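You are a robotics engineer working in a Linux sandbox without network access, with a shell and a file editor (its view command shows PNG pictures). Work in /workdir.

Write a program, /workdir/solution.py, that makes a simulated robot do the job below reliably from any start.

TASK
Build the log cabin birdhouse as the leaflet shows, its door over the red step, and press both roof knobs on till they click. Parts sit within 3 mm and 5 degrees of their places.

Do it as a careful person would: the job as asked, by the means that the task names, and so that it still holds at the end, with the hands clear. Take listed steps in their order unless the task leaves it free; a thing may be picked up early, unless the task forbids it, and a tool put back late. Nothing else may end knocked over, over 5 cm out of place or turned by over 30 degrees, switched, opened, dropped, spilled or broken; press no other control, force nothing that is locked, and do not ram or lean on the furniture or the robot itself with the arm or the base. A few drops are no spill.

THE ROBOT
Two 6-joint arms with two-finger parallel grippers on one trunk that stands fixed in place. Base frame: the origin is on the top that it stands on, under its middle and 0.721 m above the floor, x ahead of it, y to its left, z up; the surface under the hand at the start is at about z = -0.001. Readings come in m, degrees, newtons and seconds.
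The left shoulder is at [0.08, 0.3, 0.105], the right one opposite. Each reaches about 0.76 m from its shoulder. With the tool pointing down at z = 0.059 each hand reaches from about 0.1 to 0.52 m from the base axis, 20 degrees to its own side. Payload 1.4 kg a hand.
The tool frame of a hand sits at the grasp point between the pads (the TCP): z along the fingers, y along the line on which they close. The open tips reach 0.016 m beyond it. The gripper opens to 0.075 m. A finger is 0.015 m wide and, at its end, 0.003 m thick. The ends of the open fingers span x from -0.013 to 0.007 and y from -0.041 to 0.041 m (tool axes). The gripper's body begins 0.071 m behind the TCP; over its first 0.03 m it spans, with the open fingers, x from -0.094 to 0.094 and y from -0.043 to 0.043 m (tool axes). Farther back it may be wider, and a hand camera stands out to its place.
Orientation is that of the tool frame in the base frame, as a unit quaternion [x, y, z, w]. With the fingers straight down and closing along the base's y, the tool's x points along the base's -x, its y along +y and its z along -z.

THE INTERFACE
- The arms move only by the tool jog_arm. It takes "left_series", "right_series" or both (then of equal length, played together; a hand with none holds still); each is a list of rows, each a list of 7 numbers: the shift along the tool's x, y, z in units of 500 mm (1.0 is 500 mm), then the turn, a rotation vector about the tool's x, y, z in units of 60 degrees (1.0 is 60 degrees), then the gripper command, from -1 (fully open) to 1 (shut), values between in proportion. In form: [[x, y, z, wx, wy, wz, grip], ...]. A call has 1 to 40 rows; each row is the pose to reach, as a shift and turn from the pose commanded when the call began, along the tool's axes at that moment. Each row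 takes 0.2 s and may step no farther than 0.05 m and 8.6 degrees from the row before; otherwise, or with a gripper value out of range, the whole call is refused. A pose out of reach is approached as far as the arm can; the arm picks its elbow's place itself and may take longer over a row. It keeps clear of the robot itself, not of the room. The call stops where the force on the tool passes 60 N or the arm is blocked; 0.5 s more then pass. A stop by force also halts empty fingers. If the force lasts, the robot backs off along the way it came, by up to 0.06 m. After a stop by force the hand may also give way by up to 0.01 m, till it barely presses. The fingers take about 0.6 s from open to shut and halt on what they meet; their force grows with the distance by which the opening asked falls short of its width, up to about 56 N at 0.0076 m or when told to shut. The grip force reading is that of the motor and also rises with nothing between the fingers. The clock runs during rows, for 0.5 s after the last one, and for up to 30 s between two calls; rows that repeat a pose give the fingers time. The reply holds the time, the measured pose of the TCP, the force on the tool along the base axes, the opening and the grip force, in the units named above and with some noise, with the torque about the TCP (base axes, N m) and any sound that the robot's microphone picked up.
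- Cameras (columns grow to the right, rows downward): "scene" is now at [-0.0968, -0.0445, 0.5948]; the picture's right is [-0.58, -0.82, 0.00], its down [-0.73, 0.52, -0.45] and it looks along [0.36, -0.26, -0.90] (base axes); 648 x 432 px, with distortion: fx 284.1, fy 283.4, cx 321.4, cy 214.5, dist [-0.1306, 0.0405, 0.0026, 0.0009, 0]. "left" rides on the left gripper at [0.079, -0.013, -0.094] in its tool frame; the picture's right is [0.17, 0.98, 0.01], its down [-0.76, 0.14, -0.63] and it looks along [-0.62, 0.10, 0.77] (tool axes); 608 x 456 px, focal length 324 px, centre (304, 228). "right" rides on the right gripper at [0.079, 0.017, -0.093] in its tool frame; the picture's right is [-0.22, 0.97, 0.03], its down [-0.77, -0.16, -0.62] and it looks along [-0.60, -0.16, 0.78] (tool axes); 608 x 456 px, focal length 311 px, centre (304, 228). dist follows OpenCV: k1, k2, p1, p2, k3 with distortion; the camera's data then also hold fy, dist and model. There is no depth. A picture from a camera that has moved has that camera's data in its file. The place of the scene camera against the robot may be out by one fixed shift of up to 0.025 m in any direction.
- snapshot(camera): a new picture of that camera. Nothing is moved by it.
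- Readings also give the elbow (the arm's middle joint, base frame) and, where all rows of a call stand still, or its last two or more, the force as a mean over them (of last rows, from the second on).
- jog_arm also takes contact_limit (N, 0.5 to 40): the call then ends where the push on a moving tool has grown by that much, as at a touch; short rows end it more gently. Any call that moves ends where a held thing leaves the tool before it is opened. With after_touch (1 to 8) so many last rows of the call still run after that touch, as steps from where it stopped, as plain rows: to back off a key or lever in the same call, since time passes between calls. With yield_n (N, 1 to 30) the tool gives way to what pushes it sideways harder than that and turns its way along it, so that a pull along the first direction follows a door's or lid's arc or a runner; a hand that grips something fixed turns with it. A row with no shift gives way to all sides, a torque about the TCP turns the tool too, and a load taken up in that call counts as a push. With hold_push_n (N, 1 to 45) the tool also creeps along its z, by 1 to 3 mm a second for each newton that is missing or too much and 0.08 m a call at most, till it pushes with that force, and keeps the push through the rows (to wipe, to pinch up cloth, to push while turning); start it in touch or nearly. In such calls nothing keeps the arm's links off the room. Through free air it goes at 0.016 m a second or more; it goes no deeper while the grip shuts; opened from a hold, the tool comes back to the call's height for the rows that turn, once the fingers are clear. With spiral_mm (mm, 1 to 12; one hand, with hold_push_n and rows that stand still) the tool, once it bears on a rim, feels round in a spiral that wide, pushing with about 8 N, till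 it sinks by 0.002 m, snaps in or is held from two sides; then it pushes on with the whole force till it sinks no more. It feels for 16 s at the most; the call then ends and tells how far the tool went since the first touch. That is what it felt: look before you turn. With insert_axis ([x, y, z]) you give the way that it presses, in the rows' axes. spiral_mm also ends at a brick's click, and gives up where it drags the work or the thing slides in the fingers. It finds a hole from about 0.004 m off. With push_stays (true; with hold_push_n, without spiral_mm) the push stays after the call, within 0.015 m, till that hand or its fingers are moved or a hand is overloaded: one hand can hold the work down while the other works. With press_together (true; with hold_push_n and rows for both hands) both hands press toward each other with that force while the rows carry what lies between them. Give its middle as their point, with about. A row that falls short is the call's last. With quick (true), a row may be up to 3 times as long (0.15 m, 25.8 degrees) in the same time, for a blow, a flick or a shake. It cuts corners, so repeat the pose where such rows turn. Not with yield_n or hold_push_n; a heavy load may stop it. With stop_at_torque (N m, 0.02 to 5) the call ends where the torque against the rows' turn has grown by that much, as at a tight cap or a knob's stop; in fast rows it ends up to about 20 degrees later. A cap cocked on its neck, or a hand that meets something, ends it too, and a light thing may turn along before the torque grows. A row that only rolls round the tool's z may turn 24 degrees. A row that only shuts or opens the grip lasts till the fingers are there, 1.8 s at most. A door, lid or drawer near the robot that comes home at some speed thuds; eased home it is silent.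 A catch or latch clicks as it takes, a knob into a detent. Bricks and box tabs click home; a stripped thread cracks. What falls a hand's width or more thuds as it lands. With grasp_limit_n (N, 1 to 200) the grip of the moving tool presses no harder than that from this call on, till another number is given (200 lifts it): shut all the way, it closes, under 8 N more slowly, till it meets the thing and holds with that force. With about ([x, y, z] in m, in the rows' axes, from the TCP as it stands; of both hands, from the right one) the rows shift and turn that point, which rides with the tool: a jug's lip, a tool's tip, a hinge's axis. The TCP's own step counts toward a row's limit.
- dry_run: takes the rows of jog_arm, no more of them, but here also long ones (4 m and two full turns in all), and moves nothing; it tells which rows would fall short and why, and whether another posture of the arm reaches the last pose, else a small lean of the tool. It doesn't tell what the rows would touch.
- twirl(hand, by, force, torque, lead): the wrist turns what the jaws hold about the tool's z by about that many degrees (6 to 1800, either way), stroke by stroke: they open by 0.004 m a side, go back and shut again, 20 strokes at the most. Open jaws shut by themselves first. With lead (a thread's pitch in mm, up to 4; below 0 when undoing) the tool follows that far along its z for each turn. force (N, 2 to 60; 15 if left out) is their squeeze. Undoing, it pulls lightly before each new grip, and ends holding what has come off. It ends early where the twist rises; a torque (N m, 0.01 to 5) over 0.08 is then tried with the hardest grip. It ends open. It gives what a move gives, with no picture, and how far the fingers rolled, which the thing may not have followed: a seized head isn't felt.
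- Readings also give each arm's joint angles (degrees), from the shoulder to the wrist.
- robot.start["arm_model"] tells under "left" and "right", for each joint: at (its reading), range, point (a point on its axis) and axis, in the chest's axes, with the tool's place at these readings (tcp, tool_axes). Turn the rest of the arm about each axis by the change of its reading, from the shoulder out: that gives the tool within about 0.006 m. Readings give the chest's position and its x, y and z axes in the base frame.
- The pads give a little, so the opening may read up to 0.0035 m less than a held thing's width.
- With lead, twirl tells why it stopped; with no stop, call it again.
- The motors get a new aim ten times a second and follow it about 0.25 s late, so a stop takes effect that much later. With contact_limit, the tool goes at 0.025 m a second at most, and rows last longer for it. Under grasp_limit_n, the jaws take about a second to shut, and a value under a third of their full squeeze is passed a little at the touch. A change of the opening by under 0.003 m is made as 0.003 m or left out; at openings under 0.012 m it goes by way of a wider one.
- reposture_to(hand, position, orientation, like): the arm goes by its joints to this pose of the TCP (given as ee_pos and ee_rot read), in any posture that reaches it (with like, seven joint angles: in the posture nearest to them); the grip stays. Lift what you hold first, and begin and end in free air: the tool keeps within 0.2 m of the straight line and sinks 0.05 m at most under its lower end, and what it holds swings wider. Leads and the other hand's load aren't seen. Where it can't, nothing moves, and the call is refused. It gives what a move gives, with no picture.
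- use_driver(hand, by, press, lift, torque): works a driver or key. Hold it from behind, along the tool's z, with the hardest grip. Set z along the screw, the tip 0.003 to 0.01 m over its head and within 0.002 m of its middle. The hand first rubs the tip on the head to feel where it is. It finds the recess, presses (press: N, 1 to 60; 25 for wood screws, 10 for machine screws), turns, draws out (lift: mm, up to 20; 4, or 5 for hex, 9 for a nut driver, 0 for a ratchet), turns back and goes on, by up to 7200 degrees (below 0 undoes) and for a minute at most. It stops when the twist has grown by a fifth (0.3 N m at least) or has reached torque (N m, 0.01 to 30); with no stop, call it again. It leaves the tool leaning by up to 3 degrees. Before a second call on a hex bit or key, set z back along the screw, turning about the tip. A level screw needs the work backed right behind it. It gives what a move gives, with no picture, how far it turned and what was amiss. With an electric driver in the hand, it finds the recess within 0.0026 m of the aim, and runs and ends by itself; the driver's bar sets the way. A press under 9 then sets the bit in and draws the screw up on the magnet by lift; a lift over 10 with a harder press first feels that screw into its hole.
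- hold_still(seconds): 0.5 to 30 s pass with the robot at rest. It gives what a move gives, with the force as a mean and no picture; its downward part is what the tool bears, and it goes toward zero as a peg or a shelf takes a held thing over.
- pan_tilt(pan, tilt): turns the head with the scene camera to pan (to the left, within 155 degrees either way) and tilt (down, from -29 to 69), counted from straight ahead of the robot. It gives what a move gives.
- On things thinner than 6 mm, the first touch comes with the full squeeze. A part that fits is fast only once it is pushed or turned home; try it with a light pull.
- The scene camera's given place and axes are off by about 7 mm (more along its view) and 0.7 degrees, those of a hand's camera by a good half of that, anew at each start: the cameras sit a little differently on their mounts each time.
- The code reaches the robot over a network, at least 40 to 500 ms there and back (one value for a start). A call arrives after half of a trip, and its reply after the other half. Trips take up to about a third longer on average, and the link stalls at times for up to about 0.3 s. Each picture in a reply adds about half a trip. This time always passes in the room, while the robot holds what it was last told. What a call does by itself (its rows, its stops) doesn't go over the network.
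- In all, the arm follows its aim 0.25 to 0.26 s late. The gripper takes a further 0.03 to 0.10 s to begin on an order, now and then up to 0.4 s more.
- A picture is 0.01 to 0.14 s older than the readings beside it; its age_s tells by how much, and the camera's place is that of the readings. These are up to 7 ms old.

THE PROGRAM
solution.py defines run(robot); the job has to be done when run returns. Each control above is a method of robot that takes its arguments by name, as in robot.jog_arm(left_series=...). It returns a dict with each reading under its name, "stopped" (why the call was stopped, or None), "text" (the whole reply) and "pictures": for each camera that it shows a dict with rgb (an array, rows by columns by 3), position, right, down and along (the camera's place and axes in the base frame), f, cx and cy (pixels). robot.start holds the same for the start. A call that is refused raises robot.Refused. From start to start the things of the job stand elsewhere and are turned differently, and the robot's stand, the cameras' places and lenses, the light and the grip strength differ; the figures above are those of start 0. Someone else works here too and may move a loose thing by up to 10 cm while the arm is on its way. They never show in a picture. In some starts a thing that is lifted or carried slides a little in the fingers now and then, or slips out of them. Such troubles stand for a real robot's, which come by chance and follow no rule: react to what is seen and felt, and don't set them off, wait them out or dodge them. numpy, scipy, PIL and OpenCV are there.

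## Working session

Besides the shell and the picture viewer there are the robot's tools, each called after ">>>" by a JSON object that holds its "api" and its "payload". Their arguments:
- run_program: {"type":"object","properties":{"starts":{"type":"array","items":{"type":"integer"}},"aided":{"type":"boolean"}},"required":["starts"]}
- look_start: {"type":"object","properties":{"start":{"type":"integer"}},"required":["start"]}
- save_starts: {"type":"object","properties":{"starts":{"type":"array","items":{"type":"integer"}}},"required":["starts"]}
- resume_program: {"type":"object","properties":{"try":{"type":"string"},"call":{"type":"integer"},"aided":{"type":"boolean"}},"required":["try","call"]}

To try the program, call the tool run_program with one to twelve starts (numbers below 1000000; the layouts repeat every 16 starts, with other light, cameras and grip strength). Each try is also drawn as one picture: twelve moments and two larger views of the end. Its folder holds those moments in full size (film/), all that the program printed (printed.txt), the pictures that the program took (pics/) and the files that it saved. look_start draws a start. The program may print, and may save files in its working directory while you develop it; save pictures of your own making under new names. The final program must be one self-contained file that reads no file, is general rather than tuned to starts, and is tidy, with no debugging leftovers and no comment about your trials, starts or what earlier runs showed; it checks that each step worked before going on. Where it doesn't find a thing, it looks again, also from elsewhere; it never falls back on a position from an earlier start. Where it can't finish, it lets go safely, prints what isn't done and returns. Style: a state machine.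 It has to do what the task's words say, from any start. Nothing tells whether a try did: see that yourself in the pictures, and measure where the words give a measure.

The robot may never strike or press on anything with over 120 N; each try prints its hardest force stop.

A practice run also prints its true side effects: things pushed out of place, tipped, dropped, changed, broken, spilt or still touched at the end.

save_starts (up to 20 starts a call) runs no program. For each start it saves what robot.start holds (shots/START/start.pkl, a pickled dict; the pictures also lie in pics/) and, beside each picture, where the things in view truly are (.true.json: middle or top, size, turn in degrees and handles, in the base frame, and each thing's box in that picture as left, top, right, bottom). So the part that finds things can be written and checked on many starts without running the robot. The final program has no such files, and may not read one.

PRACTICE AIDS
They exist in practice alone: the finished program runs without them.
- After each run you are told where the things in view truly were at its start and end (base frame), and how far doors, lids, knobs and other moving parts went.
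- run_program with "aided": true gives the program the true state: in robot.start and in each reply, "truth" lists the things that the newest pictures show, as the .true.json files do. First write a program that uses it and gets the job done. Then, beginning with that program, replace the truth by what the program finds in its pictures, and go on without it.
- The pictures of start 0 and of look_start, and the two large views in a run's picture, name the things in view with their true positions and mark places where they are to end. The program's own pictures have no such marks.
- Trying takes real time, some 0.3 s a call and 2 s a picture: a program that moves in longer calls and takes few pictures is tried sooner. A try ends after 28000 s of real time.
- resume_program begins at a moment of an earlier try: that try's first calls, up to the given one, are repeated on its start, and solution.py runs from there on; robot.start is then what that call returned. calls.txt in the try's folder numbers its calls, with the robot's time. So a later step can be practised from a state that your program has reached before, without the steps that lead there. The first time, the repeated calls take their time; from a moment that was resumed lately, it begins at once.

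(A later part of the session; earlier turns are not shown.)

```bash
cd /workdir && ls m && wc -l m/*.py && cat m/h_plans.py
```

```text
a_math.py
b_shapes.py
c_vision.py
d_map.py
d_plan.py
e_arm.py
f_find.py
g_bench.py
h_plans.py
i_task.py
z_dev.py
   142 m/a_math.py
   274 m/b_shapes.py
   230 m/c_vision.py
   216 m/d_map.py
    72 m/d_plan.py
   352 m/e_arm.py
   103 m/f_find.py
   275 m/g_bench.py
   218 m/h_plans.py
   581 m/i_task.py
   133 m/z_dev.py
  2596 total


# --------------------------------------------------------------------------------- planning

FINGER_END = FINGER.hulls[0].points
FINGERTIP = np.array([0.004, 0, 0.0158])
CLEARANCE = 0.013
ROOF_TILT = 6.5
PITCHES = (0, 3.5, -3.5, 7, -7, 14, -14, 21, -21, 28, -28)


def grasp_pose(kind, offset, pitch, tilt=0):
    """The tool in the frame of a part: offset along it toward the camera, pitched, and tilted about it."""
    tool = turn(X, 180) @ turn(Y, pitch)
    middle = transform(tool, np.array([-0.002, 0, 0.009]))
    level = kind.tips + 0.00022 * abs(tilt) - transform(tool, FINGER_END)[:, 2].min()
    return turn(X, tilt) @ shift(offset - middle[0], 0, level) @ tool


def grasps(kind, arm, tilts=(0,)):
    """Grasps with their costs; upright ones that let the camera see the near seat are best."""
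    options = []
    for (rank, offset), pitch, tilt in itertools.product(enumerate(kind.offsets), PITCHES, tilts):
        grasp = grasp_pose(kind, offset, pitch, tilt)
        corner = transform(inverse(grasp @ arm.camera.local()), kind.seats[-1] * [1, 1, 0] + [0.012, 0, 0.008])
        unseen = kind is not KNOB and corner[1] / corner[2] < -arm.half_view
        options.append(((abs(pitch) + abs(tilt)) / 10 + rank / 3 + unseen, grasp))
    return options


def pressing_pose(arm, knob):
    """The shut fingers on a knob, leant so that the wrist has room to give way under the push."""
    x, y, _ = arm.outward(knob.position())
    top = shift(*knob.position()) @ shift(z=KNOB.height) @ turn(Z, np.degrees(np.arctan2(y, x))) @ TOOL_DOWN
    choices = []
    for pitch in range(6, 33, 2):
        pose = top @ turn(Y, -pitch) @ shift(*-FINGERTIP)
        q, above = arm.angles_for(pose), arm.angles_for(shift(z=0.008) @ pose, 2)
        if q is not None and above is not None:
            choices.append((max(arm.bearing(q, FINGERTIP, 45)[3], 85) + pitch / 20, pitch, pose))
    if not choices:
        raise Setback("a knob is out of reach")
    return min(choices)[2]


def yaws(kind):
    """The turns of a part that make no difference."""
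    return range(0, 360, kind.period or 15)


def tool_over(arm, kind, place, grasp, height, margin=0):
    """The tool that holds a part so high over its place; a roof may tilt about the pegs for it."""
    tool = shift(z=height) @ place @ grasp
    if kind is not ROOF:
        return tool
    pivot = transform(place, kind.seats.mean(0)) - [0, 0, np.clip(kind.travel - height, 0, 0.022) / 2]
    leant = arm.leaning(tool, pivot, ROOF_TILT - margin + 300 * max(height, 0), place[:3, 0])
    return tool if leant is None else leant


def awkwardness(arm, low, high, relief, opening, margin=2.5):
    """The cost of coming down from one tool pose to another; None if the arm can't."""
    angles = [arm.angles_for(pose, margin) for pose in (low, high)]
    if any(q is None for q in angles) or not all(arm.fits(pose, relief, opening) for pose in (low, high)):
        return None
    room = min(arm.pole_room(q, opening) for q in angles)
    if room < 0.002 or not arm.links_fit(angles[0], relief):
        return None
    _, _, elbow, _, _, roll = angles[0]
    cramped = max(0, 0.012 - room) / 0.006 + (relief.gap(transform(low, arm.hand(opening)[1]), 0.018) < 0.01)
    return cramped + abs(roll) / 200 + (max(0, 46 - elbow) / 9) ** 2 + max(0, elbow - 125) / 15


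def ways_down(arm, kind, place, grasp, relief, margin=2.5):
    """Costs and turns with which an arm can set a part down at a place."""
    ways = []
    for yaw in yaws(kind):
        low, high = (tool_over(arm, kind, place @ turn(Z, yaw), grasp, z, margin) for z in (0, kind.travel + 0.008))
        cost = awkwardness(arm, low, high, relief, kind.width + 0.01, 1 if kind is ROOF else margin)
        if cost is not None:
            ways.append((cost + lean(inverse(place @ turn(Z, yaw) @ grasp) @ high) / 5, yaw))
    return ways


class Plan:
    """Which arm takes which part with what grasp, and the spot that it goes to, if not to the house."""

    def __init__(self, cost, arm, part, yaw, grasp, spot=None):
        self.cost, self.arm, self.part, self.yaw, self.grasp, self.spot = cost, arm, part, yaw, grasp, spot
        kind = part.kind
        self.width, self.opening, self.attitude, self.touchable = kind.width, kind.width + CLEARANCE, np.eye(4), [part]
        self.depth = 0.026 if kind is GABLE else kind.height - kind.rest - kind.tips + 0.003

    def pick_pose(self, back=0):
        """The tool at the part, or so far back on its way there."""
        return shift(z=back) @ self.part.pose() @ turn(Z, self.yaw) @ self.grasp

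    def misgivings(self):
        """The cost of being like plans that have failed."""
        return sum(2 * np.exp(-norm(to_twist(inverse(failed) @ self.pick_pose()) / spread(20, 30)) ** 2) + 0.5
                   for side, failed in self.part.failures if side == self.arm.side)


class Rescue(Plan):
    """A plan for a part that lies askew or hemmed in: it is set down in another attitude."""

    def __init__(self, cost, arm, part, yaw, grasp, width, touchable):
        super().__init__(cost, arm, part, yaw, grasp)
        self.width, self.opening, self.touchable = width, width + (0.008 if part.kind in LOGS else CLEARANCE), touchable

    def pick_pose(self, back=0):
        return super().pick_pose() @ shift(z=-back)


def ways_up(arm, part, options, relief):
    """Plans to pick a part with one of these costs and grasps."""
    plans = []
    for (cost, grasp), yaw in itertools.product(options, yaws(part.kind)):
        plan = Plan(cost, arm, part, yaw, grasp)
        extra = awkwardness(arm, plan.pick_pose(), plan.pick_pose(0.03), relief, plan.opening)
        if extra is not None:
            plan.cost += extra + plan.misgivings()
            plans.append(plan)
    return plans


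def fitting_grasps(arm, kind, place, relief):
    """The costs and grasps with which an arm can set a part down at a place."""
    ways = [(cost, grasp, ways_down(arm, kind, place, grasp, relief)) for cost, grasp in grasps(kind, arm)]
    return [(cost + min(down)[0], grasp) for cost, grasp, down in ways if down]


def cheapest(plans):
    return min(plans, key=lambda plan: plan.cost, default=None)


def best_plan(bench, parts, target, spots):
    """The easiest way to get one of the parts to the target, if need be by way of a free spot."""
    kind, right, relief = parts[0].kind, bench.right, bench.relief()
    options = fitting_grasps(right, kind, target, relief)
    reliefs = {part: bench.relief(part) for part in parts}
    plans = [plan for part in parts for plan in ways_up(right, part, options, reliefs[part])]
    if plans and cheapest(plans).cost < 4:
        return cheapest(plans)
    tilts = (0, 14, -14) if kind in LOGS else (0,)
    picks = [plan for arm in bench.arms for part in parts
             for plan in ways_up(arm, part, grasps(kind, arm, tilts), reliefs[part])]
    picks.sort(key=lambda plan: plan.cost)
    for place in free_places(kind, spots, relief):
        onward = cheapest(ways_up(right, Thing(Belief(), kind, place, np.zeros(6)), options, relief))
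        for pick in picks if onward else ():
            down = ways_down(pick.arm, kind, place, pick.grasp, relief)
            if down:
                cost = (pick.cost + min(down)[0] + onward.cost) / 2 + 3
                plans.append(Plan(cost, pick.arm, pick.part, pick.yaw, pick.grasp, place))
                break
    return cheapest(plans)


def pinches(kind, arm):
    """Costs, grasps and widths: the usual ones, and ones with the fingertips from many sides."""
    tip, options = turn(X, 180) @ shift(z=-0.0113), [(cost, grasp, kind.width) for cost, grasp in grasps(kind, arm)]
    if kind in LOGS:
        end = kind.shape.points[:, 0].max() - 0.008
        return [(abs(x) / 0.04 + abs(pitch) / 15, shift(x) @ turn(X, tilt) @ turn(Y, pitch) @ tip, kind.width)
                for x in (0, 0.022, -0.022, end, -end) for tilt in range(-108, 109, 9) for pitch in (0, 20, -20)]
    if kind is not ROOF:
        height, width = (0.077, 2 * PEG_RADIUS * MM) if kind is GABLE else (0.008, kind.width)
        options += [(2, shift(z=height) @ turn(X, tilt) @ turn(Z, 90) @ tip, width) for tilt in range(-100, 101, 5)]
    return options


def slant(tool):
    """The cost of the tool's lean; a lean of the line on which the fingers close counts most."""
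    return (lean(tool @ turn(X, 180)) / 40) ** 2 + ((lean(tool @ turn(X, 90)) - 90) / 18) ** 2


def rescue_picks(bench, part):
    """The ways to get hold of a part, best first; the fingers may nudge small parts aside."""
    touchable = [part] + bench.loose(*LOGS, KNOB)
    ground = np.clip(part.cloud(0.003)[:, 2].min(), 0, TRAY_FLOOR) - 0.002
    firm, whole = bench.relief(*touchable, ground=ground), bench.relief(part, ground=ground)
    picks = []
    for arm in bench.arms:
        for (cost, grasp, width), yaw in itertools.product(pinches(part.kind, arm), yaws(part.kind)):
            plan = Rescue(cost + (arm is bench.left), arm, part, yaw, grasp, width, touchable)
            low = plan.pick_pose()
            high = arm.nearest(plan.pick_pose(0.03)) if slant(low) < 8 and arm.angles_for(low) is not None else None
            extra = None if high is None else awkwardness(arm, low, high, firm, plan.opening)
            if extra is not None:
                tips = transform(low, arm.hand(plan.opening)[0])
                plan.cost += extra + slant(low) + 2 * plan.misgivings() + 60 * np.mean(whole.under(tips) > tips[:, 2])
                picks.append(plan)
    return sorted(picks, key=lambda plan: plan.cost)


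def rescue_plan(bench, part, spots):
    """The easiest way to get a part onto a free spot, as nearly upright as can be."""
    kind, relief = part.kind, bench.relief(part, ground=TRAY_FLOOR - 0.002)
    places = free_places(kind, spots, relief)
    rolls = {GABLE: (0, 90), KNOB: (0, 12, 22, 90), ROOF: (0,)}.get(kind, (0, 9, 54, 90))
    attitudes = {sign * roll: shift(z=-kind.rest) @ kind.attitude(sign * roll) for roll in rolls for sign in (1, -1)}
    choices = [(pick.cost + abs(roll) / 6 + slant(attitude @ pick.grasp), pick, attitude)
               for pick in rescue_picks(bench, part) for roll, attitude in attitudes.items() if slant(attitude @ pick.grasp) < 4]
    for cost, pick, attitude in sorted(choices, key=lambda choice: choice[0])[:300]:
        ways = [(extra, index) for index, place in enumerate(places)
                for extra, _ in ways_down(pick.arm, kind, place, attitude @ pick.grasp, relief, 4)]
        if ways:
            pick.cost, pick.spot, pick.attitude = cost, places[min(ways)[1]], attitude
            return pick
    return None


def free_places(kind, spots, relief):
    """The poses of a part on those of the spots that have room for it."""
    places, cloud = [spot @ shift(z=kind.rest) for spot in spots], kind.shape.cloud(0.005)
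    return [place for place in places if relief.gap(transform(place, cloud), 0.004) > -0.004
            and relief.gap(transform(place, cloud), 0.014) > -0.025]
```

```bash
cd /workdir && cat m/i_task.py
```

```text
# ---------------------------------------------------------------------------- state machine

SEATED = spread([0.6, 0.6, 0.25], [1.0, 0.2, 0.4])
RELEASED = spread([1.5, 1.5, 2], [3, 1.5, 1])
GRIPPED = spread([1.2, 0.4, 1.2], [1.5, 1.0, 0.5])
MOST_NUDGE = np.array([1.1, 0.55, 0]) * MM
MOST_SETBACKS, MOST_STEPS = 10, 70


class Builder:
    """Each state is a method that does one step, checks it and returns the next state."""

    def __init__(self, robot):
        self.robot, self.bench = robot, Bench(robot)
        self.slots, self.spots, self.plan, self.yaw = leaflet_steps(), [], None, 0
        self.working, self.urgent, self.faults = set(self.bench.arms), list(TALL), []
        self.steps = self.setbacks = self.setbacks_in_hand = self.vain_presses = 0
        self.dropped, self.nudge = False, np.zeros(3)

    def run(self):
        state = self.overlook
        state = dev_resume(self, state)  #dev
        while state:
            dbg('==', state.__name__, self.slot.name if self.slot else '', 't=%.0f' % max(a.reply['t'] for a in self.bench.arms), 'call', CALLS[0])  #dev
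            try:
                state = state()
            except (Setback, self.robot.Refused) as setback:
                print(f"{state.__name__}: {setback}")
                dbg('!! SETBACK', setback)  #dev
                self.setbacks += 1
                state = self.recover
            self.steps += 1
            if state and (self.setbacks > MOST_SETBACKS or self.steps > MOST_STEPS):
                state = self.finish
            state = dev_hook(self, state)  #dev

    # The house

    @property
    def slot(self):
        """The next empty slot."""
        return next((slot for slot in self.slots if slot.part is None), None)

    def target(self):
        """Where the next part belongs, given where the parts below it are."""
        slot = self.slot
        points = np.array([transform(support.part.local() @ inverse(support.nominal), point) if support else point
                           for support, point in zip(slot.supports, transform(slot.nominal, slot.kind.seats))])
        along = points[-1] - points[0]
        rotation = turn(Z, np.degrees(np.arctan2(along[1], along[0])))
        return self.bench.house.pose() @ shift(*points.mean(0)) @ rotation @ shift(*-slot.kind.seats.mean(0))

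    def measure_seat(self, view):
        """Measures the house and the parts that carry the next one, unless the roof shades them."""
        fit = self.bench.measure_house(view)
        for support in filter(None, self.slot.supports) if self.slot.kind is not ROOF else ():
            view.measure(support.part, PEG if self.slot.kind is KNOB else None)
        return fit

    # Getting about

    def use(self, arm):
        """Gets the other arm out of the way."""
        for other in self.working - {arm}:
            self.park(other)
        self.working = {arm}

    def park(self, arm):
        if not any(self.station(arm, azimuth, 0.25, 0.22) for azimuth in (-55, -80, -30)):
            raise Setback("an arm can't get out of the way")

    def station(self, arm, azimuth, radius, height):
        """Goes to a place over the table, given as seen from the arm's shoulder; False if it can't."""
        pose = shift(*SHOULDER[arm.side][:2], height) @ turn(Z, MIRROR[arm.side] * azimuth) @ shift(radius) @ TOOL_DOWN
        return arm.reach([arm.leaning(pose, margin=3)], self.bench.relief())

    def viewpoint(self, arm, point, aside=0, distance=0.25, azimuth=None):
        """Looks at a point from that azimuth, or from so far aside of the arm's own, as nearly as can be."""
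        self.use(arm)
        arm.clear_view()
        if azimuth is None:
            x, y, _ = -arm.outward(point)
            azimuth = np.degrees(np.arctan2(y, x)) + aside
        aim = transform(arm.camera.local(), np.array([0, -0.28, 0.96]))
        aims = [arm.camera.local()[:3, 3] + (aim - arm.camera.local()[:3, 3]) * (distance + more) for more in (0, 0.05)]
        poses = (arm.leaning(shift(*point) @ turn(Z, azimuth + off) @ turn(X, 180) @ shift(*-aim), point, margin=3)
                 for off in (0, 20, -20, 40, -40, 70, -70, 100, -100, 140, -140) for aim in aims)
        return self.bench.look(arm) if arm.reach(poses, self.bench.relief()) else None

    def standing_off(self, arm, pose):
        """Looks from near a pose over the work, set back so that the camera sees all of it."""
        poses = (arm.nearest(shift(z=extra) @ pose @ shift(back)) for extra in (0, 0.015, 0.035, 0.06) for back in (0.02, 0))
        if not arm.reach(poses, self.bench.relief()):
            raise Setback("there is no clear way")
        return self.bench.look(arm)

    def examine(self, view, sure=0.5):
        if view:
            self.bench.register(view)
            self.bench.discover(view, sure)

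    def sweep(self, arm, azimuths, radius, kinds):
        """Looks over the table from these stations, and closer wherever a missing thing may be."""
        bench = self.bench
        for azimuth in azimuths:
            if bench.missing(kinds):
                self.use(arm)
                arm.clear_view()
                if self.station(arm, azimuth, radius, 0.19) or self.station(arm, azimuth, radius, 0.24):
                    self.examine(bench.look(arm))

    def follow_hints(self, kinds, most=8):
        for _ in range(most):
            point = self.bench.next_hint(kinds)
            if point is None:
                return
            dbg('   hint', point * 1000)  #dev
            left = point[1] > 0 and norm(point[:2] - SHOULDER["right"][:2]) > 0.5 - 0.2 * (point[0] < 0.12)
            arm = self.bench.left if left else self.bench.right
            if left:
                self.calibrate_left()
            self.examine(self.viewpoint(arm, point), 0.44)

    def calibrate_left(self):
        """Before its first work, the left arm learns its errors from what the right one has found."""
        arm = self.bench.left
        if not arm.calibrated:
            self.use(arm)
            for azimuth in (50, 75, 25):
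                if self.station(arm, azimuth, 0.25, 0.19):
                    self.examine(self.bench.look(arm))
            arm.calibrated = True

    # States that look round

    def overlook(self):
        """The scene camera's first look, with the right arm to one side and then to the other."""
        bench = self.bench
        for arm in bench.arms:
            fingers = Body(bench.belief, arm, np.eye(4), spread(0.2, 0.1))
            view = View(self.robot.start["pictures"][arm.side], arm.camera, [])
            view.measure(fingers, hand_shape(arm.opening, FINGER), [], spread(0.4, 0.8), 0.012)
            arm.set_fingers(0.002)
        self.use(bench.right)
        for azimuth, pan, tilt in ((50, -72, 69), (-70, -12, 66)):
            self.station(bench.right, azimuth, 0.25, 0.19)
            view = bench.overview(pan, tilt)
            if azimuth > 0:
                bench.find_leaflet(view)
            self.examine(view)
        return self.calibrate

    def calibrate(self):
        """Looks at the floor from three sides, which tells the right arm's errors."""
        bench, seen = self.bench, 0
        for aside, distance in ((0, 0.27), (70, 0.24), (-70, 0.24), (35, 0.27), (-35, 0.27)):
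            if bench.house is None:
                self.follow_hints([FLOOR], 3)
                self.sweep(bench.right, (-25, 0, 25, -50, 50), 0.18, [FLOOR])
            if bench.house is None:
                raise Setback("the floor can't be found")
            view = self.viewpoint(bench.right, bench.house.position(), aside, distance)
            if view and bench.measure_house(view):
                seen += 1
            elif view:
                bench.forget(bench.house)
                bench.discover(view)
            if seen == 3:
                return self.survey
        raise Setback("the floor can't be measured")

    def survey(self):
        bench = self.bench
        self.sweep(bench.right, (-22, -48, -74, -100), 0.23, [ROOF, LONG_LOG])
        self.follow_hints([ROOF, LONG_LOG])
        self.sweep(bench.right, (5, 32, 58), 0.23, PARTS)
        self.follow_hints(PARTS)
        return self.choose

    def search(self):
        """Looks everywhere for a tall or fallen part that might be in the way, or for the part that is needed next."""
        bench, kinds = self.bench, self.bench.missing(self.urgent) or [self.slot.kind]
        self.follow_hints(kinds)
        for azimuth, pan, tilt in ((-70, -12, 66), (50, -72, 69)):
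            if bench.missing(kinds) and kinds[0] not in LOGS:
                self.use(bench.right)
                self.station(bench.right, azimuth, 0.25, 0.24)
                self.examine(bench.overview(pan, tilt))
                self.follow_hints(kinds)
        for radius in (0.2, 0.3):
            self.sweep(bench.right, range(70, -120, -24), radius, kinds)
            self.follow_hints(kinds)
            if bench.missing(kinds):
                self.calibrate_left()
                self.sweep(bench.left, range(95, -10, -24), radius, kinds)
                self.follow_hints(kinds)
        if bench.missing(kinds):
            bench.upset.update(kinds)
            self.setbacks += 3
            raise Setback(f"a {kinds[0].name} can't be found")
        return self.choose

    def find_fallen(self):
        """Looks from several sides for how a part has come to lie."""
        bench, arm, part = self.bench, self.plan.arm, self.plan.part
        point, count = part.position() * [1, 1, 0] + [0, 0, 0.02], len(bench.things)
        bench.forget(part)
        bench.upset.add(part.kind)
        self.urgent.append(part.kind)
        for aside in (0, 70, -70, 35, -35, 110, -110):
            if len(bench.things) < count and bench.missing([part.kind]):
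                self.examine(self.viewpoint(arm, point, aside, 0.27))
        return self.choose

    def find_house(self):
        """Looks from farther off for a house that isn't where it was."""
        bench = self.bench
        for aside in (0, 60, -60):
            bench.house.loosen(spread([30, 30, 0], [0, 0, 7]))
            view = self.viewpoint(bench.right, bench.house.position(), aside, 0.3)
            if view and bench.measure_house(view):
                return self.carry if bench.right.held else self.choose
        raise Setback("the house can't be found")

    def find_door(self):
        """Looks at the gables' faces till it is plain which one has the door."""
        for side, gable in itertools.product((90, -90), self.bench.loose(GABLE)):
            if self.door_gable() is None:
                point = gable.position() + [0, 0, 0.03]
                x, y, _ = -self.bench.right.outward(point)
                azimuths = sorted((heading(gable.pose()) + side, heading(gable.pose()) - side),
                                  key=lambda azimuth: -side * (x * np.cos(np.radians(azimuth)) + y * np.sin(np.radians(azimuth))))
                self.examine(self.viewpoint(self.bench.right, point, distance=0.22, azimuth=azimuths[0]))
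        if self.door_gable() is None:
            raise Setback("the door can't be made out")
        return self.choose

    def door_gable(self):
        gables = self.bench.loose(GABLE)
        marks = [np.median(gable.door_marks) if gable.door_marks else 0.5 for gable in gables]
        return gables[np.argmax(marks)] if max(marks, default=0) > 0.6 and np.ptp(marks + [0.5]) > 0.15 else None

    # States that build

    def choose(self):
        bench, slot = self.bench, self.slot
        if bench.right.clicks < sum(part.kind is KNOB for part in bench.mounted):
            return self.press
        if slot is None:
            return self.inspect
        if not bench.loose(slot.kind) or bench.missing(self.urgent):
            return self.search
        strays = bench.strays()
        plan = self.rescue(strays)
        if plan is None:
            if slot.door and self.door_gable() is None:
                return self.find_door
            parts = [part for part in ([self.door_gable()] if slot.door else bench.loose(slot.kind)) if part not in strays]
            plan = (best_plan(bench, parts, self.target(), self.spots) if parts else None) or self.rescue(parts)
        self.plan = plan
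        if plan is None:
            for part in bench.loose(slot.kind):
                bench.forget(part)
            self.setbacks += 1
            raise Setback(f"no {slot.kind.name} can be reached")
        dbg('   plan', plan.arm.side, name_of(plan.part), round(plan.cost, 2), plan.yaw, plan.grasp[:3, 3] * 1000, round(180 - lean(plan.grasp)), type(plan).__name__, 'tool', round(180 - lean(plan.pick_pose())), 'att', round(lean(plan.attitude)), plan.spot is not None and plan.spot[:3, 3] * 1000)  #dev
        if plan.arm is bench.left and not plan.arm.calibrated:
            self.calibrate_left()
            return self.choose
        return self.approach

    def rescue(self, parts):
        """A plan to get the first of the parts that can be got at onto a free spot."""
        return next(filter(None, (rescue_plan(self.bench, part, self.spots) for part in parts)), None)

    def approach(self):
        """Goes over the part and makes sure of it and of its neighbours."""
        bench, arm, part = self.bench, self.plan.arm, self.plan.part
        self.use(arm)
        arm.set_fingers(self.plan.opening)
        view = self.standing_off(arm, self.plan.pick_pose(part.kind.standoff))
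        if not bench.confirm(view, part):
            self.follow_hints([part.kind], 1)
            return self.choose
        bench.register(view, part)
        return self.grasp

    def grasp(self):
        plan, arm, part = self.plan, self.plan.arm, self.plan.part
        kind, goal, relief = part.kind, plan.pick_pose(), self.bench.relief(*plan.touchable)
        if not (arm.fits(goal, relief, arm.opening - 0.003, 0) and arm.permits(arm.line(goal))
                and arm.reach([arm.nearest(plan.pick_pose(plan.depth + 0.009))], relief, 0.012)):
            raise Setback(f"there is no room to take the {kind.name} that way")
        arm.move(plan.pick_pose(plan.depth))
        arm.settle(plan.pick_pose(plan.depth), 0.0015)
        arm.move(goal, 0.008)
        arm.settle(goal, 0.0007 if kind is KNOB else 0.001, tries=3)
        dbg('   at pick', to_twist(inverse(goal) @ arm.pose()) * U)  #dev
        slack = to_twist(inverse(arm.pose()) @ goal) * [1, 0, 1, 0, 1, 0]
        arm.set_fingers(0)
        dbg('   width', arm.opening)  #dev
        if not arm.grips(plan.width):
            raise Setback(f"the fingers missed the {kind.name}")
        if not part.fallen:
            self.spots.append(part.pose() @ shift(z=-kind.rest))
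        part.attach(arm, from_twist(slack) @ inverse(plan.grasp), GRIPPED)
        arm.held, arm.held_width = part, plan.width
        self.setbacks_in_hand, self.nudge = 0, np.zeros(3)
        arm.rise(0.03)
        return self.carry

    def place(self):
        """Where the part in hand is to go."""
        return (self.target() if self.plan.spot is None else self.plan.spot) @ turn(Z, self.yaw)

    def hold(self):
        """The tool in the frame of that place, once the part is there."""
        return self.plan.attitude @ inverse(self.plan.part.local())

    def tool_over(self, height):
        return tool_over(self.plan.arm, self.plan.part.kind, self.place() @ shift(*self.nudge), self.hold(), height)

    def measure_held(self, view):
        """Measures the part in hand, which may have slid between the pads."""
        part = self.plan.part
        for slide in (spread([1.5, 0, 1.5], [0, 1.5, 0]), spread([6, 0.3, 4], [3, 9, 1])):
            part.loosen(slide, inverse(part.local()) @ shift(z=0.009))
            if view.measure(part):
                return
        if self.plan.spot is None:
            raise Setback(f"the {part.kind.name} has shifted in the hand")

    def carry(self):
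        bench, arm, part = self.bench, self.plan.arm, self.plan.part
        self.yaw = 0
        ways = ways_down(arm, part.kind, self.place(), self.hold(), bench.relief(), 1)
        if not ways:
            raise Setback(f"the {part.kind.name} can't be set down as it is held")
        self.yaw = min(ways)[1]
        pose = shift(z=max(0.04, part.kind.travel + 0.03)) @ self.tool_over(0)
        view = self.standing_off(arm, self.toward_middle() @ pose if self.plan.spot is None else pose)
        self.measure_held(view)
        if self.plan.spot is not None:
            bench.register(view)
            return self.set_down
        if not self.measure_seat(view) and part.kind is not ROOF:
            return self.find_house
        return self.seat

    def toward_middle(self):
        """The shift from the slot toward the house's middle that brings all of the house into view."""
        inward = (self.bench.house.position() - self.target()[:3, 3]) * [1, 1, 0]
        return shift(*inward * (0 if self.slot.kind is KNOB else 0.6))

    def set_down(self):
        """Lays the part on a free spot."""
        arm, part = self.plan.arm, self.plan.part
        arm.move(self.tool_over(0.012))
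        arm.settle(self.tool_over(0.012), 0.001, tries=3)
        arm.move(self.tool_over(-0.002), 0.004, free=False)
        part.attach(WORLD, self.place(), spread([2, 2, 1], [0.5, 0.5, 1.5]))
        part.failures = []
        arm.let_go()
        arm.rise(part.kind.standoff)
        if isinstance(self.plan, Rescue):
            return self.find_fallen
        self.bench.register(self.bench.look(arm))
        return self.choose

    def misfit(self):
        """Where the seats of the part in hand are against their places, in the slot's axes."""
        seats = self.slot.kind.seats
        return transform(inverse(self.place()) @ self.plan.part.pose(), seats) - seats

    def line_up(self):
        """Brings the part to just over its seat, by the hand camera."""
        arm, part = self.plan.arm, self.plan.part
        travel = part.kind.travel
        arm.move(self.tool_over(travel + 0.007))
        view = self.bench.look(arm)
        dbg('   before look', self.misfit().ravel() * 1000)  #dev
        self.measure_held(view)
        self.measure_seat(view)
        dbg('   after look', self.misfit().ravel() * 1000)  #dev
        hover = self.tool_over(travel + 0.003)
        arm.move(hover)
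        arm.settle(hover, 0.0004, transform(part.local(), part.kind.seats))
        dbg('   hover', self.misfit().ravel() * 1000, arm.force)  #dev

    def seen_height(self):
        """How far over its seat the camera shows the part in hand to be."""
        arm, part = self.plan.arm, self.plan.part
        arm.belief.loosen(arm.drift, spread(1.5, 0.5))
        part.loosen(spread([0.3, 0.1, 0.5], [0.5, 0.7, 0.2]))
        self.bench.jostle()
        view = self.bench.look(arm)
        view.measure(part)
        self.measure_seat(view)
        dbg('   SEEN', self.misfit().ravel() * 1000)  #dev
        return self.misfit()[:, 2].max()

    def seat(self):
        """Lowers the part into its seat; if it catches on one side, the next try aims a little toward the other."""
        arm, part = self.plan.arm, self.plan.part
        travel = part.kind.travel
        arm.move(arm.leaning(self.tool_over(travel + 0.016)))
        for leeway in (0.0025, 0.003, 0.0035):
            self.line_up()
            for height in ramp(travel, -0.003, 0.0095):
                arm.move(self.tool_over(height), 0.003, free=False)
                dbg('   pressed', round(height * 1000), self.misfit().ravel() * 1000, arm.force)  #dev
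                if self.misfit()[:, 2].mean() > height + 0.005:
                    break
            if self.seen_height() < leeway + part.kind.proud:
                return self.release
            self.nudge = np.clip(0.5 * self.nudge - 0.75 * self.misfit().mean(0), -MOST_NUDGE, MOST_NUDGE)
            arm.move(arm.leaning(self.tool_over(travel + 0.012)))
            arm.belief.reset(arm.drift, arm.DRIFT_SIGMAS)
        raise Setback(f"the {part.kind.name} doesn't go in")

    def release(self):
        """Draws the wall plumb by the seated part and lets go."""
        bench, arm, part, slot = self.bench, self.plan.arm, self.plan.part, self.slot
        plumb = flattened(bench.house.pose() @ slot.nominal @ turn(Z, self.yaw))
        tool = shift(z=0.0007) @ plumb @ inverse(flattened(part.pose())) @ arm.pose()
        seats = transform(part.local(), part.kind.seats)
        dbg('   plumb', (transform(tool, seats) - transform(arm.pose(), seats)).ravel() * 1000)  #dev
        arm.move(tool, free=False)
        arm.settle(tool, 0.0006, seats, 3)
        arm.let_go()
        arm.belief.reset(arm.drift, arm.DRIFT_SIGMAS)
        bench.jostle()
        part.attach(bench.house, slot.nominal, RELEASED)
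        arm.rise(part.kind.standoff - 0.01, tool)
        return self.check

    def check(self):
        """Looks whether the part has stayed in its seat, from other sides too if it seems not to have."""
        bench, arm, part, slot = self.bench, self.plan.arm, self.plan.part, self.slot
        above = self.toward_middle() @ shift(z=part.kind.standoff) @ self.place() @ self.plan.grasp
        for aside in (0, 50, -50):
            part.attach(bench.house, slot.nominal, RELEASED)
            view = self.viewpoint(arm, part.position(), aside, 0.22) if aside else self.standing_off(arm, above)
            if view and self.shows_seated(view):
                break
        else:
            raise Setback(f"the {part.kind.name} isn't seated")
        part.attach(bench.house, flattened(inverse(bench.house.pose()) @ self.target()) @ shift(z=slot.nominal[2, 3]), SEATED)
        view.measure(part)
        if part.kind is ROOF:
            for support in slot.supports:
                support.part.loosen(spread(0.3, [0.7, 0, 0]))
        slot.part, self.setbacks, self.steps = part, 0, 0
        dbg('   WALL', [((s.part.local() - s.nominal)[:2, 3] * 1000).round(1).tolist() for s in self.slots if s.part][-3:])  #dev
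        dev_truth(self)  #dev
        return self.choose

    def shows_seated(self, view):
        part, seats = self.plan.part, self.slot.kind.seats
        self.measure_seat(view)
        if not view.measure(part):
            return False
        error = transform(inverse(self.target()) @ part.pose(), seats) - seats
        dbg('   PLACED', error.ravel() * 1000, 'vs nominal', to_twist(inverse(self.slot.nominal) @ part.local()) * U)  #dev
        return np.abs(error).max() < 0.0033 + part.kind.proud

    def press(self):
        """Pushes a knob home with the tips of the shut fingers, harder step by step, till it clicks.

        That is the knob set on last; if it stays silent twice, the other one may be the loose one.
        """
        bench, arm = self.bench, self.bench.right
        knobs = [slot.part for slot in self.slots if slot.part and slot.kind is KNOB]
        knob = knobs[(-1 - self.vain_presses // 2) % len(knobs)]
        self.use(arm)
        arm.set_fingers(0)
        view = self.standing_off(arm, shift(z=0.02) @ pressing_pose(arm, knob))
        knob.loosen(spread(0.6, 0))
        house_seen = bench.measure_house(view)
        if not view.measure(knob) and (self.vain_presses or not house_seen):
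            raise Setback("a knob can't be seen on its peg")
        self.vain_presses += 1
        pose = pressing_pose(arm, knob)
        arm.move(shift(z=0.008) @ pose)
        arm.move(shift(z=0.004) @ pose)
        arm.settle(shift(z=0.004) @ pose, 0.0006, FINGERTIP[None])
        arm.move(shift(z=-0.001) @ pose, 0.003, free=False)
        touch, clicks = arm.pose(), arm.clicks
        dbg('   touch', (transform(touch, FINGERTIP) - transform(pose, FINGERTIP)) * 1000, arm.force, 'lean', 180 - lean(pose), 'lead', arm.lead)  #dev
        for force in (6, 14, 22, 28, 33, 38, 43, 47, 51, 54, 57):
            arm.push(touch, FINGERTIP, force)
            dbg('   pushed', force, (transform(arm.pose(), FINGERTIP) - transform(touch, FINGERTIP)) * 1000, arm.force, 'q', arm.q)  #dev
            if arm.clicks > clicks:
                break
        self.bench.look(arm)  #dev
        for less in ramp(force, 0, 14):
            arm.push(touch, FINGERTIP, less)
            dbg('   eased', round(less), (transform(arm.pose(), FINGERTIP) - transform(touch, FINGERTIP)) * 1000, arm.force)  #dev
        arm.rise(0.02, touch)
        bench.jostle()
        if arm.clicks <= clicks:
            raise Setback("a knob didn't click")
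        self.setbacks = self.steps = self.vain_presses = 0
        return self.choose

    def inspect(self):
        """Measures the finished house from several sides."""
        bench = self.bench
        for aside in (0, 65, -65):
            view = self.viewpoint(bench.right, bench.house.position() + [0, 0, 0.07], aside, 0.27)
            if view and bench.measure_house(view):
                for part in bench.mounted:
                    if view.outline(part).share > 0.2:
                        view.measure(part)
            dbg('   WALL', [((s.part.local() - s.nominal)[:3, 3] * 1000).round(1).tolist() for s in self.slots if s.part][-7:])  #dev
            dev_truth(self)  #dev
        errors = {slot.name: to_twist(inverse(slot.nominal) @ slot.part.local()) for slot in self.slots}
        dbg('   ERRORS', [round(norm(e[:3]) * 1000, 1) for e in errors.values()], [round(np.degrees(norm(e[3:5])), 1) for e in errors.values()])  #dev
        self.faults = [f"setting {name} true" for name, error in errors.items()
                       if norm(error[:3]) > 0.003 or np.degrees(norm(error[3:5])) > 5]
        return self.finish

    # States for when things go wrong, and the last one

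    def recover(self):
        """Backs the hand off and finds out where the part has got to."""
        bench = self.bench
        for arm in self.working:
            if arm.held and not arm.grips(arm.held_width):
                arm.held.attach(WORLD, arm.held.pose(), RELEASED)
                arm.held, self.dropped = None, True
            if arm.held is None and arm.grip == 1 and arm.opening > 0.003:
                arm.set_fingers(arm.opening + 0.01)
            arm.rise(0.03)
        if self.plan is None or self.plan.part not in bench.things:
            return self.choose if bench.house else self.calibrate
        arm, part = self.plan.arm, self.plan.part
        if self.dropped:
            self.dropped = False
            return self.find_fallen
        if arm.held:
            self.setbacks_in_hand += 1
            return self.carry if self.setbacks_in_hand < 2 else self.put_back
        if part.parent is WORLD:
            part.failures.append((arm.side, self.plan.pick_pose()))
        elif not any(slot.part is part for slot in self.slots):
            part.attach(WORLD, part.pose(), spread(3, 4))
            part.fallen = True
            bench.upset.add(part.kind)
            self.urgent.append(part.kind)
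        return self.choose

    def put_back(self):
        """Finds a free spot for the part in hand, so that it can be taken anew."""
        arm, part, relief = self.plan.arm, self.plan.part, self.bench.relief()
        for grasp in (inverse(part.local()), self.plan.grasp):
            for place in free_places(part.kind, self.spots[::-1], relief):
                if ways_down(arm, part.kind, place, self.plan.attitude @ grasp, relief):
                    part.attach(arm, inverse(grasp), GRIPPED)
                    self.plan.spot = place
                    return self.carry
        raise Setback(f"there is nowhere to put the {part.kind.name}")

    def finish(self):
        """Lays down what is still in hand, gets the hands clear and tells what isn't done."""
        for arm in self.working:
            try:
                if arm.held:
                    arm.lay_down(self.bench.relief())
                self.park(arm)
            except (Setback, self.robot.Refused) as setback:
                print(f"finish: {setback}")
        left = [slot.name for slot in self.slots if slot.part is None] + self.faults
        left += ["pressing the knobs home"] * (self.bench.right.clicks < KNOB.count)
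        print("Not done: " + ", ".join(left) if left else "The birdhouse is built and both knobs have clicked.")


def run(robot):
    Builder(robot).run()
```

```bash
cd /workdir && cat m/d_plan.py
```

```text
# --------------------------------------------------------------------------- the parts' list

class Kind:
    """A sort of thing; lengths are given in mm.

    paint, painted: its sort of colour and points that show it; period: turn after which it looks
    the same; rest: height of its origin when it lies on a flat top; width: where it is gripped;
    tips: level of the fingertips on it; offsets: where along it; standoff: height from which the
    hand looks at it; travel: way down from first touch to its seat; proud: how much of that way may
    be left for pressing; seats: points that locate it; rolls: how it may lie after a fall.
    """

    def __init__(self, name, count, shape, paint, painted, period=180, rest=0,
                 width=0, tips=0, offsets=(0,), standoff=45, travel=5, proud=0, seats=((0, 0, 0),), rolls=(0,)):
        self.name, self.count, self.shape, self.paint, self.period = name, count, shape, paint, period
        self.painted, self.offsets, self.seats = (np.array(values) * MM for values in (painted, offsets, seats))
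        self.rest, self.width, self.tips = np.array([rest, width, tips]) * MM
        self.standoff, self.travel, self.proud = np.array([standoff, travel, proud]) * MM
        self.plain = paint in ("wood", "ruddy") or not period
        self.height = self.rest + shape.points[:, 2].max()
        self.middle, self.rolls = (shape.points.min(0) + shape.points.max(0)) / 2, rolls

    def attitude(self, roll):
        """The pose in which it lies on a flat top at the origin, rolled by so much about its x axis."""
        lowest = transform(turn(X, roll), self.shape.points)[:, 2].min()
        return shift(0, -transform(turn(X, roll), self.middle)[1], -lowest) @ turn(X, roll) if roll else shift(z=self.rest)


def log_kind(name, half, notch):
    return Kind(name, 6, log_shape(half, notch), "wood", [(x, 0, 6) for x in np.linspace(6 - half, half - 6, 10)],
                rest=9.7, width=19.7, tips=-6.5, offsets=notch * np.array([0, 0.2, 0.4, 0.6, -0.25, -0.5]),
                seats=[(-notch, 0, 0), (notch, 0, 0)], rolls=(0, 45, 90))


FLOOR = Kind("floor", 1, floor_shape(), "red", [(x, -103, 11) for x in (-28, -10, 10, 28)], 360)
LONG_LOG, SHORT_LOG = LOGS = log_kind("long log", 84.8, 58), log_kind("short log", 71.8, 45)
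GABLE = Kind("gable", 2, gable_shape(), "ruddy", [(x, 0, 67 - 0.65 * abs(x)) for x in (-75, -55, -35, -18, 18, 35, 55, 75)],
             width=20, tips=40, offsets=(12, 22), standoff=75, seats=[(-58, 0, 0), (58, 0, 0)], rolls=(0, 30, 60, 90))
ROOF = Kind("roof", 1, roof_shape(), "blue", [(x, y, -9 - 0.64 * abs(y)) for x in (-58, 58) for y in (-80, -45, 45, 80)],
            rest=79, width=18.2, tips=-12.5, offsets=(28, 14), travel=33, seats=[(-45, 0, 11), (45, 0, 11)])
KNOB = Kind("knob", 2, knob_shape(), "white", [(0, 0, 11), (0, 0, 15), (3, 0, 14), (-3, 0, 14), (0, 3, 14), (0, -3, 14)], 0,
            width=18.2, tips=3.5, travel=11, proud=4.5, seats=[(0, 0, 11)], rolls=(0, 90))
LEAFLET = Kind("leaflet", 1, leaflet_shape(), "white",
               [(-5, y, 10) for y in range(-195, 200, 65)] + [(-x, y, 1.65 * x) for x in (45, 90) for y in (-203, 203)], 360)
PARTS = (FLOOR, ROOF, GABLE, *LOGS, KNOB)
TALL = (ROOF, GABLE)
PEG, DOOR = peg_shape(), door_shape()


class Slot:
    """A place in the house: its pose in the floor's frame and the slots that carry it."""

    def __init__(self, name, kind, x, y, z, yaw, supports, door=False):
        self.name, self.kind, self.supports, self.door = name, kind, supports, door
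        self.nominal = shift(x * MM, y * MM, z * MM) @ turn(Z, yaw)
        self.part = None


def leaflet_steps():
    """The slots in the leaflet's order; the step lies toward -y."""
    slots, below = [], [None, None]
    for course in range(3):
        z = 25.5 + 20 * course
        longs = [Slot(f"long log {2 * course + i + 1}", LONG_LOG, 0, y, z, 0, below) for i, y in enumerate((-45, 45))]
        below = [Slot(f"short log {2 * course + i + 1}", SHORT_LOG, x, 0, z + 10, 90, longs) for i, x in enumerate((-58, 58))]
        slots += longs + below
    gables = [Slot("door gable", GABLE, 0, -45, 75.5, 0, below, door=True), Slot("plain gable", GABLE, 0, 45, 75.5, 0, below)]
    roof = Slot("roof", ROOF, 0, 0, 160.5, 90, gables)
    knobs = [Slot(f"knob {i + 1}", KNOB, 0, y, 160.5, 0, [gables[i]]) for i, y in enumerate((-45, 45))]
    return slots + gables + [roof] + knobs
```

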